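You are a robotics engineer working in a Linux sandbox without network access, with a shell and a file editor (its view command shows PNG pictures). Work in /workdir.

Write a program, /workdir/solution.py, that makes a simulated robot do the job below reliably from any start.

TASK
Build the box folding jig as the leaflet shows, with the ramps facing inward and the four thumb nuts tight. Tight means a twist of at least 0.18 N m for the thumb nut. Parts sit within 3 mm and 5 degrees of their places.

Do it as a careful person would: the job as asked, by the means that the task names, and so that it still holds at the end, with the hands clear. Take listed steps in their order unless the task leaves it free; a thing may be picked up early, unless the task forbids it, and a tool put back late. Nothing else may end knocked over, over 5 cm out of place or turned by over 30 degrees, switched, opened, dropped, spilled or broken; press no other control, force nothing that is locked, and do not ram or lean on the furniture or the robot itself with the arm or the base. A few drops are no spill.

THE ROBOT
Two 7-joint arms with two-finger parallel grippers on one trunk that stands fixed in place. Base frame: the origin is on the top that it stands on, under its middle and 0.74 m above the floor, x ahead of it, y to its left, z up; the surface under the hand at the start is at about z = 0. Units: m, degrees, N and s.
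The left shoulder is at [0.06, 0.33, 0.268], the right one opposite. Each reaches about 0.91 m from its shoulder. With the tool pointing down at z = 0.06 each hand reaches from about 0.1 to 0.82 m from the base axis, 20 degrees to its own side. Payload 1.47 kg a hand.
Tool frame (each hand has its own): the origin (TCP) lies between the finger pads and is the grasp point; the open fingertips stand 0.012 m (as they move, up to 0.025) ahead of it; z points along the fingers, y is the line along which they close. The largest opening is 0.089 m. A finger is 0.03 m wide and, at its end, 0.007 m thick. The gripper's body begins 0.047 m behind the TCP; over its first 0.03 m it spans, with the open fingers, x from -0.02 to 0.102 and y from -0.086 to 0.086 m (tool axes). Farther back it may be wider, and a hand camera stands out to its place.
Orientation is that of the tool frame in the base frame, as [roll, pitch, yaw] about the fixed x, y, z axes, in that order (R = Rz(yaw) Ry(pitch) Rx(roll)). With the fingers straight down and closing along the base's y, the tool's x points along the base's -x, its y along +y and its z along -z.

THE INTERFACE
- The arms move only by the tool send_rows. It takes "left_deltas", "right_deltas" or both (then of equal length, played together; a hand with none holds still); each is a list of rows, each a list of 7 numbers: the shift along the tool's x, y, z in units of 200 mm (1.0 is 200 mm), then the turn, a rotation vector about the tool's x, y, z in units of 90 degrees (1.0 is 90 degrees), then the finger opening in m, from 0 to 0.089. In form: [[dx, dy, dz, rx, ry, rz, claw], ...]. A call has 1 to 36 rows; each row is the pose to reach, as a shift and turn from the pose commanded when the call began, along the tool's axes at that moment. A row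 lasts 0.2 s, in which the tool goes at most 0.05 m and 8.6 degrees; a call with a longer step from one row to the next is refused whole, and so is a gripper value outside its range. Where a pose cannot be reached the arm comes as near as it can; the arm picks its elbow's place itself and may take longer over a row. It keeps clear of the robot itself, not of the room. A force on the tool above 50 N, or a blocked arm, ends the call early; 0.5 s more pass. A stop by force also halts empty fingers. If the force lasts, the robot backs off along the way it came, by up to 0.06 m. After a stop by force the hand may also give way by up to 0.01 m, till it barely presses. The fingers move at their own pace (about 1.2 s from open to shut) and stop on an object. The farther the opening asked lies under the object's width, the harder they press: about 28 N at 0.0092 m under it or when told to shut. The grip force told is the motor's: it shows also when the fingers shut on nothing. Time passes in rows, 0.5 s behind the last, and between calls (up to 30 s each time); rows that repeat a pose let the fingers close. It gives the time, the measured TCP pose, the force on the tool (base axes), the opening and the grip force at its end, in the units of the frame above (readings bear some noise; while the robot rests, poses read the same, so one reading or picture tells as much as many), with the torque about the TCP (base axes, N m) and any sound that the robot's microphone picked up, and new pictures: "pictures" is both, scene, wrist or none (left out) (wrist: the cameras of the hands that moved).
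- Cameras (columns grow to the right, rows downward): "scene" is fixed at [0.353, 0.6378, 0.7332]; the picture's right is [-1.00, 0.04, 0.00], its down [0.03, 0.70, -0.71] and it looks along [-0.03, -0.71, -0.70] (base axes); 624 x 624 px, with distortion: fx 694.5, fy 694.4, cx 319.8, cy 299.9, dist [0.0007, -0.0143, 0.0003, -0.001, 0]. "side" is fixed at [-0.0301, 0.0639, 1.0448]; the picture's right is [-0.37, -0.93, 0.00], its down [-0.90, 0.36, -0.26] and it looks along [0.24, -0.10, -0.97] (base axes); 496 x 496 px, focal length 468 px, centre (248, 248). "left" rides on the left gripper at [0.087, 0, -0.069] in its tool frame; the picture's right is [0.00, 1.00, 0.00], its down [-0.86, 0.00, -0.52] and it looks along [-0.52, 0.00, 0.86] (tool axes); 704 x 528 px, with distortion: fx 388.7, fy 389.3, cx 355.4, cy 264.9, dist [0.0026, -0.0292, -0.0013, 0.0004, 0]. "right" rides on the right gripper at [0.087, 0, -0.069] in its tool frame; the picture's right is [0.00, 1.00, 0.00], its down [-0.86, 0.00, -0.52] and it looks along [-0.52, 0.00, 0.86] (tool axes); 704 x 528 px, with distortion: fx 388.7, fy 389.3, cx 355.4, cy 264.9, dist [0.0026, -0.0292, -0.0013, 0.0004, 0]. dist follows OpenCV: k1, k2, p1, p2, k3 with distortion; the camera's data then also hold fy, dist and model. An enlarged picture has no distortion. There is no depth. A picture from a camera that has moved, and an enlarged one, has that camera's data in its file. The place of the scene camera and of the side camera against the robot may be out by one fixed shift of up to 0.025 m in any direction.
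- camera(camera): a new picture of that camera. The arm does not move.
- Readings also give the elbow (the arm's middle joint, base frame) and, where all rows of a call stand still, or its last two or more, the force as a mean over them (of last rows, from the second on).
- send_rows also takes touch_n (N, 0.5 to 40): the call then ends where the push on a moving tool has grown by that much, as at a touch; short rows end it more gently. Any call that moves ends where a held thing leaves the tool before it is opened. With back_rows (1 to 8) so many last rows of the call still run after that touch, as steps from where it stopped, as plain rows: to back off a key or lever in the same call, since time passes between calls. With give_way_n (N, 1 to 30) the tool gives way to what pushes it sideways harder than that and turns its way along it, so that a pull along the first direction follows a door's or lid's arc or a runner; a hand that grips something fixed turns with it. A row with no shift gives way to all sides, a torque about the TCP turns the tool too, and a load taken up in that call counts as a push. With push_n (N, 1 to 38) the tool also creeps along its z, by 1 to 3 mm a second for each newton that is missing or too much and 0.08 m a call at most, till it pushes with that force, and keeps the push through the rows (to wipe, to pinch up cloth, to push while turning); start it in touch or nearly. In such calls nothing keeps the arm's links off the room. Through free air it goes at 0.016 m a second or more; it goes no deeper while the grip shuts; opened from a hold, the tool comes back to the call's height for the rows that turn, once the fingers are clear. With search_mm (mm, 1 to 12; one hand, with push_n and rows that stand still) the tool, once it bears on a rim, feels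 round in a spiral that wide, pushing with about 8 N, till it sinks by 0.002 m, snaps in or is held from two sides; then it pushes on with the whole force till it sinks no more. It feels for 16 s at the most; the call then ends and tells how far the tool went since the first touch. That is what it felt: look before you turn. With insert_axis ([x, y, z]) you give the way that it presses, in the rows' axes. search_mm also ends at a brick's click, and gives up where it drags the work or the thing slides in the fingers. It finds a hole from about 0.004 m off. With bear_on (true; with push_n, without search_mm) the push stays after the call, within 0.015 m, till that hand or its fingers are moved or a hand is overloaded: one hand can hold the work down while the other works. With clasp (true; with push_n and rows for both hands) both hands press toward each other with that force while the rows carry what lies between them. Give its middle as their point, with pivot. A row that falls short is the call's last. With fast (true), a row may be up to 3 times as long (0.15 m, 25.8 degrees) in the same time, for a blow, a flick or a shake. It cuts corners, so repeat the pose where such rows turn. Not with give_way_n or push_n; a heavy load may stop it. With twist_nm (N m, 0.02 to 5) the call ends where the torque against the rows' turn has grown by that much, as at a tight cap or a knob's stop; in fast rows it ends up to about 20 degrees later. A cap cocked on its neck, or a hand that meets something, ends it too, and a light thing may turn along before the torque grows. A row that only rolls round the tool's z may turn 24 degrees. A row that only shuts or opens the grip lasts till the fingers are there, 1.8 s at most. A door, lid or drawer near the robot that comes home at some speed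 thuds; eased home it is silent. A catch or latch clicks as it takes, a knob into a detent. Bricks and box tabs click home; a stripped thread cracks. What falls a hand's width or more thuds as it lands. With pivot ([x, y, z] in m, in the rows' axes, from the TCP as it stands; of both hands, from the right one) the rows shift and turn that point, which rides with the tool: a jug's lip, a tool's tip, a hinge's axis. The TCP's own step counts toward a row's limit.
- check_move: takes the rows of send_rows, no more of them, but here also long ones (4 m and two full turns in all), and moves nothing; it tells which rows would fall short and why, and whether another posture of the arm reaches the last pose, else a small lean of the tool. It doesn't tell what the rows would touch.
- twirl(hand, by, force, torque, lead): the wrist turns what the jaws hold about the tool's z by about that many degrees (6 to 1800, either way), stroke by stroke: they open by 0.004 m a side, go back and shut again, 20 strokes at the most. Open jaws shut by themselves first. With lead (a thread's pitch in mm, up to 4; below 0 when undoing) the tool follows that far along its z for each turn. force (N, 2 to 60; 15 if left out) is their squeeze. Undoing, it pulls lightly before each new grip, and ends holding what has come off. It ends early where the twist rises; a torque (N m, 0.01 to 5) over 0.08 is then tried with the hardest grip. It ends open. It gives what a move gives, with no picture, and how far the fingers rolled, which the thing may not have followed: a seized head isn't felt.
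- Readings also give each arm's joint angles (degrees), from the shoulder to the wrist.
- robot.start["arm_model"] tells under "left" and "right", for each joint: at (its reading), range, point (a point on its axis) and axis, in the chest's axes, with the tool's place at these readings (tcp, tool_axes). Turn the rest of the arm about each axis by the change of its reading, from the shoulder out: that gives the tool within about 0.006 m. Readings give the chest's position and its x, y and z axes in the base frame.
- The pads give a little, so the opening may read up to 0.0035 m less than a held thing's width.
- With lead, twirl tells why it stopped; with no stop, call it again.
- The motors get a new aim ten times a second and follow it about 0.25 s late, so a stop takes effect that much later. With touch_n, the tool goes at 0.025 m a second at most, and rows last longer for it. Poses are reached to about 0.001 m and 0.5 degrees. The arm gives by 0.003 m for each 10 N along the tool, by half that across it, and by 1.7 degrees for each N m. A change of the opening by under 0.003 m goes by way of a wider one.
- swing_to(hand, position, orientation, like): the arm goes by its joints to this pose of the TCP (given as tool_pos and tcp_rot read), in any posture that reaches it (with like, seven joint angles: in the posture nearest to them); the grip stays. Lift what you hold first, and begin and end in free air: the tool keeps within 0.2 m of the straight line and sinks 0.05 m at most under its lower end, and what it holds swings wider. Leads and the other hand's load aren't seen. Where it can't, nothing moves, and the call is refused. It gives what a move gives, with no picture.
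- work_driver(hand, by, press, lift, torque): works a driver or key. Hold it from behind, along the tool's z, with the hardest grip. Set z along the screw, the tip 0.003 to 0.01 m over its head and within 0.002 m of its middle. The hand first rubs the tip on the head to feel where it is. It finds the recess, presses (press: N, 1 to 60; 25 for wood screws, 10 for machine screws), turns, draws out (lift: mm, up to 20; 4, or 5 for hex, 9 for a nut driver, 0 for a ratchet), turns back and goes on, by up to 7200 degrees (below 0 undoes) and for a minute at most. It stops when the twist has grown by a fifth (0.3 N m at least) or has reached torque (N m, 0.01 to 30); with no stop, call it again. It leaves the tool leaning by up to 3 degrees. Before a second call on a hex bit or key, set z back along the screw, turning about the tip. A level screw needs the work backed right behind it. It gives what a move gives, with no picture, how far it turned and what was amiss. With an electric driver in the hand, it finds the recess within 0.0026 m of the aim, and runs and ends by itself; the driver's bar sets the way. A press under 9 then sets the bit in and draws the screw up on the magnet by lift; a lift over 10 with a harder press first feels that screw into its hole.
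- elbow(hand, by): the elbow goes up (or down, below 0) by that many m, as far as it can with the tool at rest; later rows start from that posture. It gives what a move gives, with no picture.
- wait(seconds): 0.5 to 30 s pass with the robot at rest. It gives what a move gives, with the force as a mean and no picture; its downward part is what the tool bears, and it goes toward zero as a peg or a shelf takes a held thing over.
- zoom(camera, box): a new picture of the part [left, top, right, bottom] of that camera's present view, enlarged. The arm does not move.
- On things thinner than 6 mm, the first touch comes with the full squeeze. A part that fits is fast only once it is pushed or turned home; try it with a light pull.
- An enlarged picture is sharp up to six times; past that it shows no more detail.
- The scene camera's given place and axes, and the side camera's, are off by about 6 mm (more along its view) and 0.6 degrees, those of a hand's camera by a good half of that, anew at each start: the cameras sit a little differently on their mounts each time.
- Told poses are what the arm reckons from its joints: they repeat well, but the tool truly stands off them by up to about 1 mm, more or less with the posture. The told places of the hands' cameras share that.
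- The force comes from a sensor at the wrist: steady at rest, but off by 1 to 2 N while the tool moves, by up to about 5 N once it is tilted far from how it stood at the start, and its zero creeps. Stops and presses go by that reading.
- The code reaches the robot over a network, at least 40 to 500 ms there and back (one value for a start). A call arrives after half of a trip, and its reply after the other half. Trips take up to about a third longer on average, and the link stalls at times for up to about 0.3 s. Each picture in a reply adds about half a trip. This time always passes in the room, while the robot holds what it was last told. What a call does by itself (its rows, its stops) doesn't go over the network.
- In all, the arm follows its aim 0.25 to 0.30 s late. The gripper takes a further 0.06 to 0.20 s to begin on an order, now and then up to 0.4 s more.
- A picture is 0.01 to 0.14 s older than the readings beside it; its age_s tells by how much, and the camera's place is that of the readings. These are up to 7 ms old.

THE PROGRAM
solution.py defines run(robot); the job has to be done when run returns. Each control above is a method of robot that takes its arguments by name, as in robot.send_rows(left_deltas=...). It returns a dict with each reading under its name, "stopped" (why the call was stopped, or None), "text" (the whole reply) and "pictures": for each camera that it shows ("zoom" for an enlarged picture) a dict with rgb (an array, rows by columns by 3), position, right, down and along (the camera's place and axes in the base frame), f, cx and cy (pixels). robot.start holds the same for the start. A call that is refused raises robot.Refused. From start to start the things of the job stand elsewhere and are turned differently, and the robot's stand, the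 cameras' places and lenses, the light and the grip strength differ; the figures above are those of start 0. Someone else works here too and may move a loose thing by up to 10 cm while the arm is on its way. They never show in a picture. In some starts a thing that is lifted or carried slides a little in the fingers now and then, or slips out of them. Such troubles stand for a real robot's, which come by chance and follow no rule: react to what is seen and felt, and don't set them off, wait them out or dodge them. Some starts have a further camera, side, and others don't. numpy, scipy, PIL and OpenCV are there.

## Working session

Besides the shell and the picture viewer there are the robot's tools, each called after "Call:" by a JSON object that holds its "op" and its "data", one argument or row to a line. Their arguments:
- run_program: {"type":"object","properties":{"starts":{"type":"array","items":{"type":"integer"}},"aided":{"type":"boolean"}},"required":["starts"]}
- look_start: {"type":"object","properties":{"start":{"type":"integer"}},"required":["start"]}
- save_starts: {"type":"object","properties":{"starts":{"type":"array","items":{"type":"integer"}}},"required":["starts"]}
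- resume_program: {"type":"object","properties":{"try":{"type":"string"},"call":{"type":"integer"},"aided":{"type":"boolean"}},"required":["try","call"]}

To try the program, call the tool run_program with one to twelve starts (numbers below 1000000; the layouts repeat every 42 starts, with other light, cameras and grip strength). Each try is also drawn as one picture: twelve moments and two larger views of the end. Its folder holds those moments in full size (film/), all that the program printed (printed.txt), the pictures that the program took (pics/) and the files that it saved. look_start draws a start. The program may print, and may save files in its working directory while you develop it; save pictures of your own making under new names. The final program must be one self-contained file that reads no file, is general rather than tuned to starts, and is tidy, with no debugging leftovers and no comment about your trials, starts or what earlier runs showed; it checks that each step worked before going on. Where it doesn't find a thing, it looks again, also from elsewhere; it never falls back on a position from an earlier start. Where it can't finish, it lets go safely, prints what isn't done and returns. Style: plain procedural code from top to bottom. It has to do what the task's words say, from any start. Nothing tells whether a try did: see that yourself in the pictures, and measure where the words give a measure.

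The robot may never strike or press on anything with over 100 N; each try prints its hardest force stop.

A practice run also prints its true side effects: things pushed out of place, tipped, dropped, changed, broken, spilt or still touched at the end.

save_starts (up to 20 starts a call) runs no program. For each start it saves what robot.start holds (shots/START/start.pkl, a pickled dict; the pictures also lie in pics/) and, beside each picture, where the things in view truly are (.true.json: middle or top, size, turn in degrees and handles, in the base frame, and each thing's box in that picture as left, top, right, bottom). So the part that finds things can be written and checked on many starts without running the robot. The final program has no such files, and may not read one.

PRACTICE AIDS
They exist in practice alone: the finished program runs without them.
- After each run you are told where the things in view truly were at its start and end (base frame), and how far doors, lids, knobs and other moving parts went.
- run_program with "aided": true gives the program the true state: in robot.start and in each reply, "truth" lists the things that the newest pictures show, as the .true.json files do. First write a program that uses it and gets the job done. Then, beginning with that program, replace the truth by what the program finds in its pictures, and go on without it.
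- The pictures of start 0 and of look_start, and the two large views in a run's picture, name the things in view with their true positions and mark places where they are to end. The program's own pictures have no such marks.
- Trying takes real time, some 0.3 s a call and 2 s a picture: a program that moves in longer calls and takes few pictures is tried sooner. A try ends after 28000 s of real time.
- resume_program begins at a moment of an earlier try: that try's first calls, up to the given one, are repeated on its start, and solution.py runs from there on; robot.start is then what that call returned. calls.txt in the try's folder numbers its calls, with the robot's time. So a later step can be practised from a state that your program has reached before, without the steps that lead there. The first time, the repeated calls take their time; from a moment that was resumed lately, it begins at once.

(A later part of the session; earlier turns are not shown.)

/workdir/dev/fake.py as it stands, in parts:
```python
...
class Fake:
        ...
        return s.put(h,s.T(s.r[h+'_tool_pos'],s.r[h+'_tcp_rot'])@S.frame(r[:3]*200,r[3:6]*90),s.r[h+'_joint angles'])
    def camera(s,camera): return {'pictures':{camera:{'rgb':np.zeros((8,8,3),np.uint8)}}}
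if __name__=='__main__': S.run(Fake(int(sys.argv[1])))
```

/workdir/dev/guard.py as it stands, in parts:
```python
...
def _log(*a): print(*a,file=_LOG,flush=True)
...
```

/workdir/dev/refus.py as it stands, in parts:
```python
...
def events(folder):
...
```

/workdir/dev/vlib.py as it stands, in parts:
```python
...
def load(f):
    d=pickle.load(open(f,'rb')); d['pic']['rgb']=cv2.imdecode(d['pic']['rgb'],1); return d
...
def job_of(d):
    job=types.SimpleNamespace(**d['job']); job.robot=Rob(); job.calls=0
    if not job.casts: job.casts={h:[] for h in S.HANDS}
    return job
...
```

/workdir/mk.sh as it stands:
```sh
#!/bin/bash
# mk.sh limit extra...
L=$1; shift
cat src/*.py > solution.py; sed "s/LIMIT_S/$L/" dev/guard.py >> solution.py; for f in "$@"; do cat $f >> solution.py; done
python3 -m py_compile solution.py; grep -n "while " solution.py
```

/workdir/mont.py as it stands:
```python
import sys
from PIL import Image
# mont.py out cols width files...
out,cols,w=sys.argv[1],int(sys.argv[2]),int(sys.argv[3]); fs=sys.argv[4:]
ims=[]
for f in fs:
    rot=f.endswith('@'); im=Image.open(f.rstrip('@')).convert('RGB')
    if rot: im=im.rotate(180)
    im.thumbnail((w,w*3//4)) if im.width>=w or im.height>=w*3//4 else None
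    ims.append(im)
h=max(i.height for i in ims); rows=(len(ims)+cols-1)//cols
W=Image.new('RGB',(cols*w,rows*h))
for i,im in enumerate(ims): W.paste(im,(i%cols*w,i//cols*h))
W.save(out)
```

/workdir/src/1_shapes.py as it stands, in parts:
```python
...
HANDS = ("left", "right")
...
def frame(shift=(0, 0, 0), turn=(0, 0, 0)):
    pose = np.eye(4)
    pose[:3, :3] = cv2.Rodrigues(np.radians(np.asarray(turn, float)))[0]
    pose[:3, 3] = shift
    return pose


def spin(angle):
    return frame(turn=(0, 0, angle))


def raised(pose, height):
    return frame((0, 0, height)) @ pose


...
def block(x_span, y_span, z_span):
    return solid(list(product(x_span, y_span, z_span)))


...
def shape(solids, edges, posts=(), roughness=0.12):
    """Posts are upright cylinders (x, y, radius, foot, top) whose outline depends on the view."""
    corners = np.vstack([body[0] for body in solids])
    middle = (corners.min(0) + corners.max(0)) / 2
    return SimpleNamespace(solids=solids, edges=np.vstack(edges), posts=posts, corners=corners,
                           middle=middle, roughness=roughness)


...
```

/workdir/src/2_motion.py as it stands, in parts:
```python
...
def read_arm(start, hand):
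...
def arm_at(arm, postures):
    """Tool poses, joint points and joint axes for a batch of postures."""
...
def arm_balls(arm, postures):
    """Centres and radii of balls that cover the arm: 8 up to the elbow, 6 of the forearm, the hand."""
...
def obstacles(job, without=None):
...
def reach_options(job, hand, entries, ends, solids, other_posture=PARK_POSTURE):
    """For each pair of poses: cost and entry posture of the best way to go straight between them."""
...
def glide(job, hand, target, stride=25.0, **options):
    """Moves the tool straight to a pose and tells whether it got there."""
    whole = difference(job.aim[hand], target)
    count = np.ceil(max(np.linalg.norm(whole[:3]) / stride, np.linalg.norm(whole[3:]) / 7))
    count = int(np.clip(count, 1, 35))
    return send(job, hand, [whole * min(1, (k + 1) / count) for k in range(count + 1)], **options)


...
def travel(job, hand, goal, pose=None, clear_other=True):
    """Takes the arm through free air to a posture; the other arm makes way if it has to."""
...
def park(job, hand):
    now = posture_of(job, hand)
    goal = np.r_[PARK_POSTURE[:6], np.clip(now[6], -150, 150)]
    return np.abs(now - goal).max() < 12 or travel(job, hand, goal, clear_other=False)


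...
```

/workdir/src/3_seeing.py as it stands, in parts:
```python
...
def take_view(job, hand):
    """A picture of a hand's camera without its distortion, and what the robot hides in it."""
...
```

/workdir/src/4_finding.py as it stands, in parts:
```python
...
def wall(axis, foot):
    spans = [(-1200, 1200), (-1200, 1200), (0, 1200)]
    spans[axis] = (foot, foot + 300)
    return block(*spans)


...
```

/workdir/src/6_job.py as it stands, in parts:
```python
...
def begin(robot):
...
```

```bash
cd /workdir && ls shots/*/pics/000_side.png | cut -d/ -f2 | sort -n | tr '\n' ' '; python3 - <<'EOF'
import json,os
for n in list(range(44))+[84,85]:
    s=''
    for c in('scene','side'):
        f=f'shots/{n}/pics/000_{c}.json'
        if os.path.exists(f): s+=' '+c[:2]+str([int(1000*x) for x in json.load(open(f))['position']]).replace(' ','')
    print(n,s,end='; ')
EOF
python3 mont.py /tmp/sc.png 4 440 $(ls shots/*/pics/000_side.png | head -8)
```

```text
0 1 2 3 4 5 6 7 8 9 10 11 12 13 14 15 16 17 18 19 20 21 22 23 24 25 26 27 28 29 30 31 32 33 34 35 36 37 38 39 40 41 42 43 84 85 0  sc[353,637,733] si[-30,63,1044]; 1  sc[110,-684,656] si[-30,-82,1016]; 2  sc[416,-1067,630] si[-224,-977,1039]; 3  sc[91,689,663] si[275,77,1060]; 4  sc[387,-982,798] si[25,-212,1134]; 5  sc[159,790,814] si[84,-737,813]; 6  sc[-13,-779,438] si[368,240,1434]; 7  sc[13,869,461] si[4,-87,1018]; 8  sc[60,-863,793] si[-560,-1160,1276]; 9  sc[215,659,747] si[-53,-42,1371]; 10  sc[82,845,681] si[-6,59,1038]; 11  sc[400,-810,938] si[49,-235,1085]; 12  sc[506,740,618] si[-38,-61,994]; 13  sc[379,-1101,642] si[-140,-534,1385]; 14  sc[171,-1241,1367] si[62,43,1049]; 15  sc[-439,-994,1420] si[155,-4,987]; 16  sc[352,786,780] si[-92,73,1016]; 17  sc[214,-1402,795] si[-317,346,1088]; 18  sc[-135,-929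,1001] si[277,-14,1085]; 19  sc[314,-866,867] si[-79,182,864]; 20  sc[70,-899,347] si[-2,-182,1055]; 21  sc[331,729,663] si[67,-835,414]; 22  sc[26,-740,479] si[349,-26,1462]; 23  sc[-27,-802,863] si[199,-45,1148]; 24  sc[13,742,698] si[82,-47,1042]; 25  sc[-127,-894,699] si[364,-422,1100]; 26  sc[-235,-1315,1165] si[156,-18,1046]; 27  sc[234,-1001,639] si[-563,-1889,1249]; 28  sc[-112,-397,866] si[346,181,1110]; 29  sc[423,-805,1047] si[-26,169,1027]; 30  sc[340,-1058,708] si[-1,-211,1081]; 31  sc[435,-817,954] si[27,-184,1163]; 32  sc[250,-1094,925] si[-88,114,1073]; 33  sc[120,761,625] si[270,66,1074]; 34  sc[358,-947,840] si[-633,-1177,546]; 35  sc[351,-1067,682] si[-87,-534,1374]; 36  sc[29,339,1064] si[74,-346,1389]; 37  sc[-70,-1,771] si[251,81,1017]; 38  sc[-80,15,763] si[161,206,1447]; 39  sc[57,-880,620] si[420,284,1326]; 40  sc[314,874,736] si[-116,20,1075]; 41  sc[-115,-453,784] si[63,48,1043]; 42  sc[329,-897,688] si[-59,34,1038]; 43  sc[399,702,806] si[-25,-76,1019]; 84  sc[-115,520,1224] si[-81,-134,1041]; 85  sc[95,824,625] si[156,280,1049]; 
```

View /tmp/sc.png

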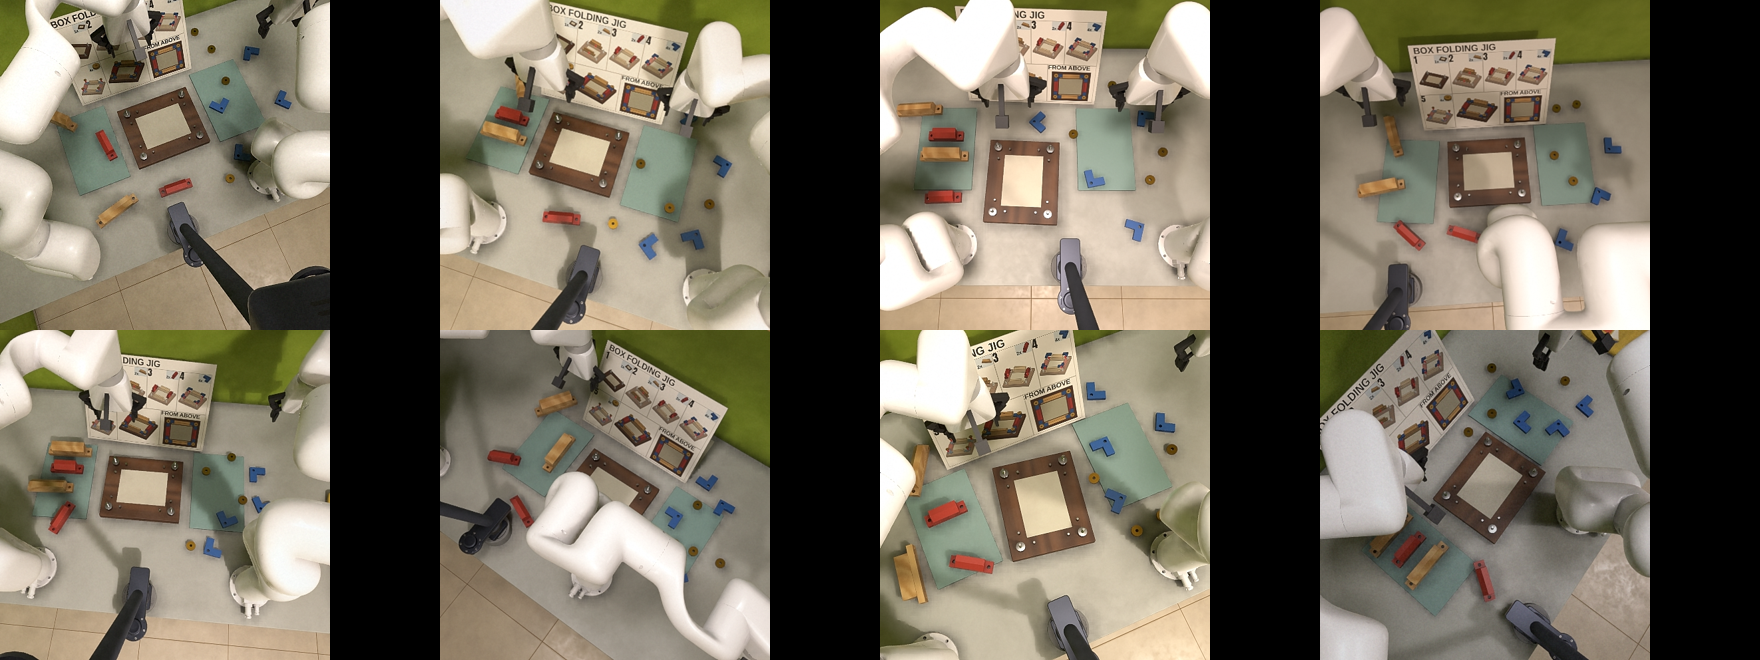

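```bash
cd /workdir && python3 mont.py /tmp/sc.png 4 440 shots/{27,34,8,22,39,21}/pics/000_side.png shots/{17,26}/pics/000_scene.png
cat > dev/up.py <<'EOF'
def run(robot):
    job=begin(robot)
    job.walls, job.leaflet = [wall(0, 680), wall(1, 610)], [block((200, 900), (-1200, 1200), (0, 280))]
    for hand in HANDS: glide(job, hand, raised(job.aim[hand], max(0, 340 - job.aim[hand][2, 3])), 45)
    park(job,'left'); park(job,'right')
    for q in ([0,-85,0,110,0,45,0],[25,-85,0,110,0,45,0],[0,-70,0,140,0,-5,0],[-25,-70,0,140,0,-5,0]):
        q=np.array(q,float); _log(arm_at(job.arms['right'],q)[0][0])
        if arm_balls(job.arms['right'],q)[0][0,:,0].max()<470 and travel(job,'right',q): take_view(job,'right')
EOF
./mk.sh 200 dev/up.py; python3 - <<'EOF'
import sys; sys.path.insert(0,'/workdir/dev'); from vlib import *
job=job_of(load('/workdir/runs/011_start1/v0004.pkl'))
for q in ([0,-85,0,110,0,45,0],[0,-70,0,140,0,-5,0],[0,-85,0,140,0,0,0],[0,-80,0,130,0,10,0]): T=S.arm_at(job.arms['right'],np.array(q,float))[0][0]; print(T[:3,3],T[:3,2],T[:3,0])
EOF
```

```text
1078:    """Upright grips, the best first, that the other hand can take while this grip holds."""Traceback (most recent call last):
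  File "<stdin>", line 2, in <module>
  File "/workdir/dev/vlib.py", line 6, in load
    d=pickle.load(open(f,'rb')); d['pic']['rgb']=cv2.imdecode(d['pic']['rgb'],1); return d
                  ~~~~^^^^^^^^
FileNotFoundError: [Errno 2] No such file or directory: '/workdir/runs/011_start1/v0004.pkl'
```

View /tmp/sc.png

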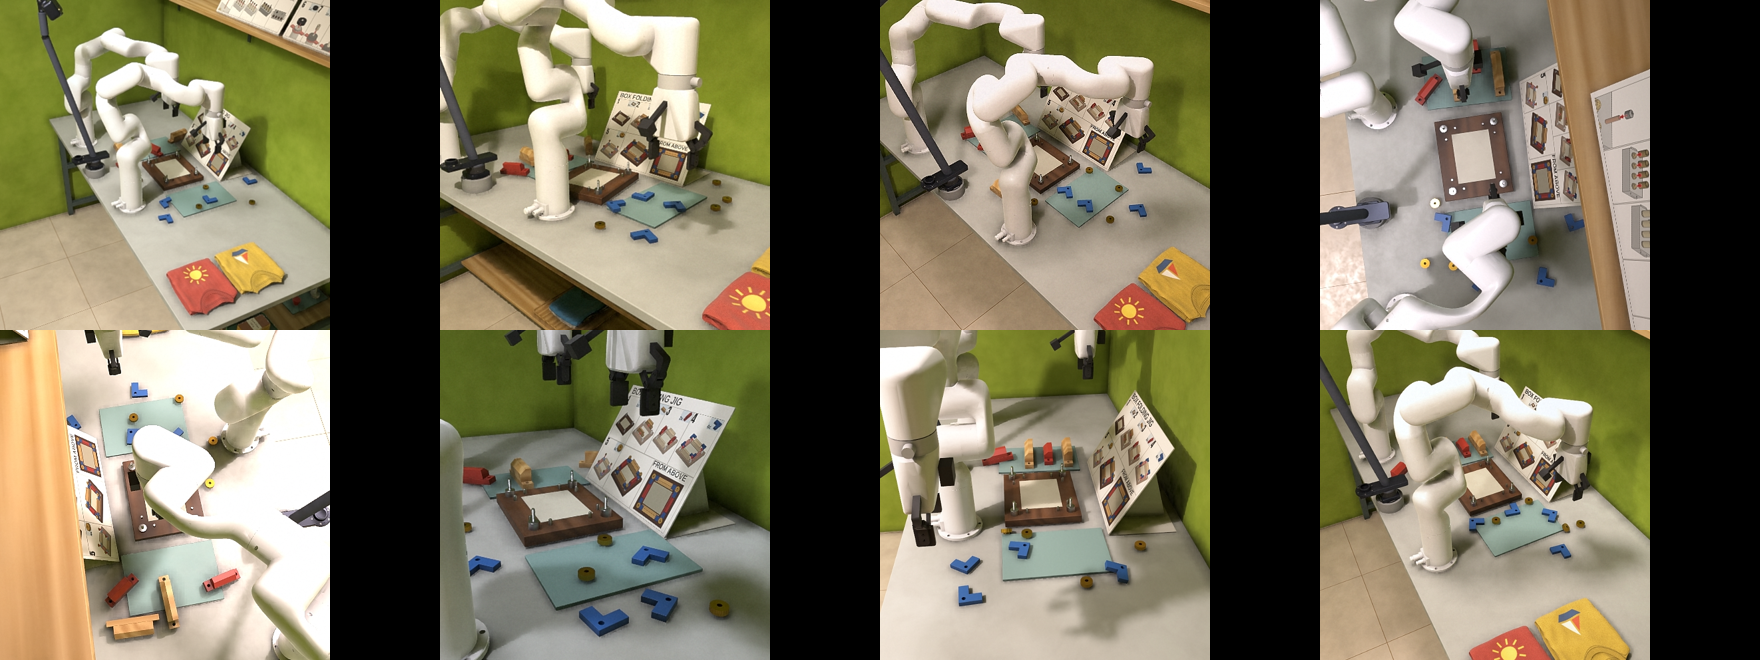

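```bash
cd /workdir && python3 - <<'EOF'
import json,numpy as np,cv2
def line(n,c,u,v):
    j=json.load(open(f'shots/{n}/pics/000_{c}.json')); im=cv2.imread(f'shots/{n}/pics/000_{c}.png'); k=im.shape[0]/330
    r=np.array(j['along'])+(u*k-j['cx'])/j['f']*np.array(j['right'])+(v*k-j['cy'])/j['f']*np.array(j['down']); p=np.array(j['position'])*1000
    print(n,'x at z=650,700,750:',[int(p[0]+r[0]*(z-p[2])/r[2]) for z in(650,700,750)],'z at x=500,550,600:',[int(p[2]+r[2]*(x-p[0])/r[0]) for x in(500,550,600)])
line(22,'side',1543-1320,0); line(22,'side',1603-1320,329); line(39,'side',57,5); line(39,'side',82,329)
line(27,'side',172,8); line(27,'side',329,68); line(8,'side',1152-880,0); line(8,'side',329,36); line(34,'side',730-440,0); line(34,'side',329,13); line(26,'scene',1570-1320,0); line(26,'scene',329,36)
EOF
python3 - <<'EOF'
import sys; sys.path.insert(0,'/workdir/dev'); from refus import *
best=[]
for f in glob.glob('/workdir/runs/011_*'):
    for job,c,h,a,b,o,w,res in events(f):
        if res=='ok':
            C,r=S.arm_balls(job.arms[h],np.linspace(a,b,21)); d=np.hypot(np.clip(570-C[...,0],0,None),np.clip(690-C[...,2],0,None))-r; i=np.unravel_index(d.argmin(),d.shape); best.append((int(d.min()),f[-2:],c,int(i[1]),C[i].astype(int).tolist()))
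print(sorted(best)[:10])
W=[]
for n in list(range(44))+[84,85]:
    st=pickle.load(open(f'/workdir/shots/{n}/start.pkl','rb'))
    for h in S.HANDS: W.append(S.arm_balls(S.read_arm(st,h),np.array(st[h+'_joint angles']))[0][0,13].astype(int).tolist()+[n])
print(sorted(W,key=lambda w:-w[0]-w[2])[:8]); print([w for w in W if w[3] in(13,17,34,35)])
EOF
```

```text
22 x at z=650,700,750: [512, 502, 492] z at x=500,550,600: [712, 464, 215]
22 x at z=650,700,750: [524, 513, 502] z at x=500,550,600: [763, 531, 300]
39 x at z=650,700,750: [523, 515, 508] z at x=500,550,600: [804, 475, 146]
39 x at z=650,700,750: [541, 532, 523] z at x=500,550,600: [881, 601, 321]
27 x at z=650,700,750: [694, 589, 484] z at x=500,550,600: [742, 719, 695]
27 x at z=650,700,750: [767, 656, 545] z at x=500,550,600: [770, 747, 725]
8 x at z=650,700,750: [726, 623, 520] z at x=500,550,600: [760, 735, 711]
8 x at z=650,700,750: [640, 544, 448] z at x=500,550,600: [723, 696, 670]
34 x at z=650,700,750: [1321, 2268, 3215] z at x=500,550,600: [606, 609, 611]
34 x at z=650,700,750: [4289, 6675, 9060] z at x=500,550,600: [570, 571, 572]
26 x at z=650,700,750: [570, 492, 414] z at x=500,550,600: [695, 663, 631]
26 x at z=650,700,750: [617, 534, 451] z at x=500,550,600: [720, 690, 660]
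[(-11, 't4', 450, 27, [558, 224, 659]), (2, 't1', 245, 26, [523, 138, 705]), (4, 't1', 246, 27, [521, 180, 730]), (9, 't1', 160, 27, [517, 173, 679]), (9, 't1', 161, 27, [518, 147, 678]), (20, 't1', 12, 27, [555, -383, 626]), (20, 't4', 449, 27, [509, 351, 666]), (21, '29', 12, 27, [543, -392, 629]), (21, 't1', 14, 27, [544, -344, 629]), (21, 't4', 454, 27, [550, 3, 627])]
[[405, 39, 602, 84], [407, 25, 593, 0], [405, 26, 592, 17], [404, 51, 586, 18], [406, 35, 583, 23], [405, 54, 584, 42], [482, -366, 504, 28], [406, 40, 574, 11]]
[[405, 41, 534, 13], [66, -654, 568, 13], [405, 26, 592, 17], [66, -654, 558, 17], [406, 13, 475, 34], [66, -654, 505, 34], [339, -1, 562, 35], [66, -654, 539, 35]]
```

```bash
cd /workdir
cat > dev/up.py <<'EOF'
def run(robot):
    job=begin(robot)
    job.walls, job.leaflet = [wall(0, 680), wall(1, 610),block((470,900),(-1200,1200),(600,1200))], [block((200, 900), (-1200, 1200), (0, 100)),block((470, 900), (-1200, 1200), (0, 280))]
    for hand in HANDS: glide(job, hand, raised(job.aim[hand], max(0, 300 - job.aim[hand][2, 3])), 45)
    park(job,'left'); park(job,'right')
    for z,up in((300,15),(620,0)):
        P=frame((330,-330,z))@frame(turn=(0,90-up,0))@spin(0)
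        c,q=reach_options(job,'right',[P],[P],obstacles(job)); _log(c,q)
        if c[0]<30 and travel(job,'right',q[0],P): take_view(job,'right')
EOF
./mk.sh 200 dev/up.py; sed -i "s/'rgb':np.zeros((8,8,3),np.uint8)}/**s.start['pictures'][camera]}/" dev/fake.py; python3 dev/fake.py 34; cut -c1-150 log.txt; rm -f v0*.pkl log.txt
```

```text
1078:    """Upright grips, the best first, that the other hand can take while this grip holds."""
#1 send_ l t=0.0 [460.7, -39.7, 300.0] [180.0, 0.0, 180.0] F [0.0, 0.0, 0.0] Tz 0.0 w 89.0   [0]
#2 send_ r t=0.0 [68.7, -730.3, 300.0] [180.0, 0.0, 180.0] F [0.0, 0.0, 0.0] Tz 0.0 w 89.0   [0]
#3 swing r t=0.0 [284.7, -518.8, 369.0] [180.0, -0.0, -131.3] F [0.0, 0.0, 0.0] Tz 0.0 w 89.0 q [-40, -35, 0, 125, 0, 90, 91] off 0  [0]
[inf] [[   3.1  -99.2  172.   178.  -172.   -12.1  163.8]]
[3.2] [[ 16.9 -61.2   5.4 123.5 144.1 -34.6  35.8]]
#4 swing r t=0.0 [340.8, -244.9, 369.0] [180.0, -0.0, -46.6] F [0.0, 0.0, 0.0] Tz 0.0 w 89.0 q [17, -35, 0, 125, 0, 90, 64] off 0  [0]
#5 swing r t=0.0 [401.8, -150.7, 704.6] [-86.4, 25.7, -43.3] F [0.0, 0.0, 0.0] Tz 0.0 w 89.0 q [17, -48, 3, 124, 72, 28, 50] off 0  [0]
#6 swing r t=0.0 [330.0, -330.0, 620.0] [-0.0, 90.0, 0.0] F [0.0, 0.0, 0.0] Tz 0.0 w 89.0 q [17, -61, 5, 124, 144, -35, 36] off 0  [0]
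#7 camera right [0.0/0]/workdir/solution.py:1624: UserWarning: Gimbal lock detected. Setting third angle to zero since it is not possible to uniquely determine all angles.
  if c[0]<30 and travel(job,'right',q[0],P): take_view(job,'right')
/workdir/solution.py:404: UserWarning: Gimbal lock detected. Setting third angle to zero since it is not possible to uniquely determine all angles.
  reply = getattr(job.robot, name)(**arguments)
```

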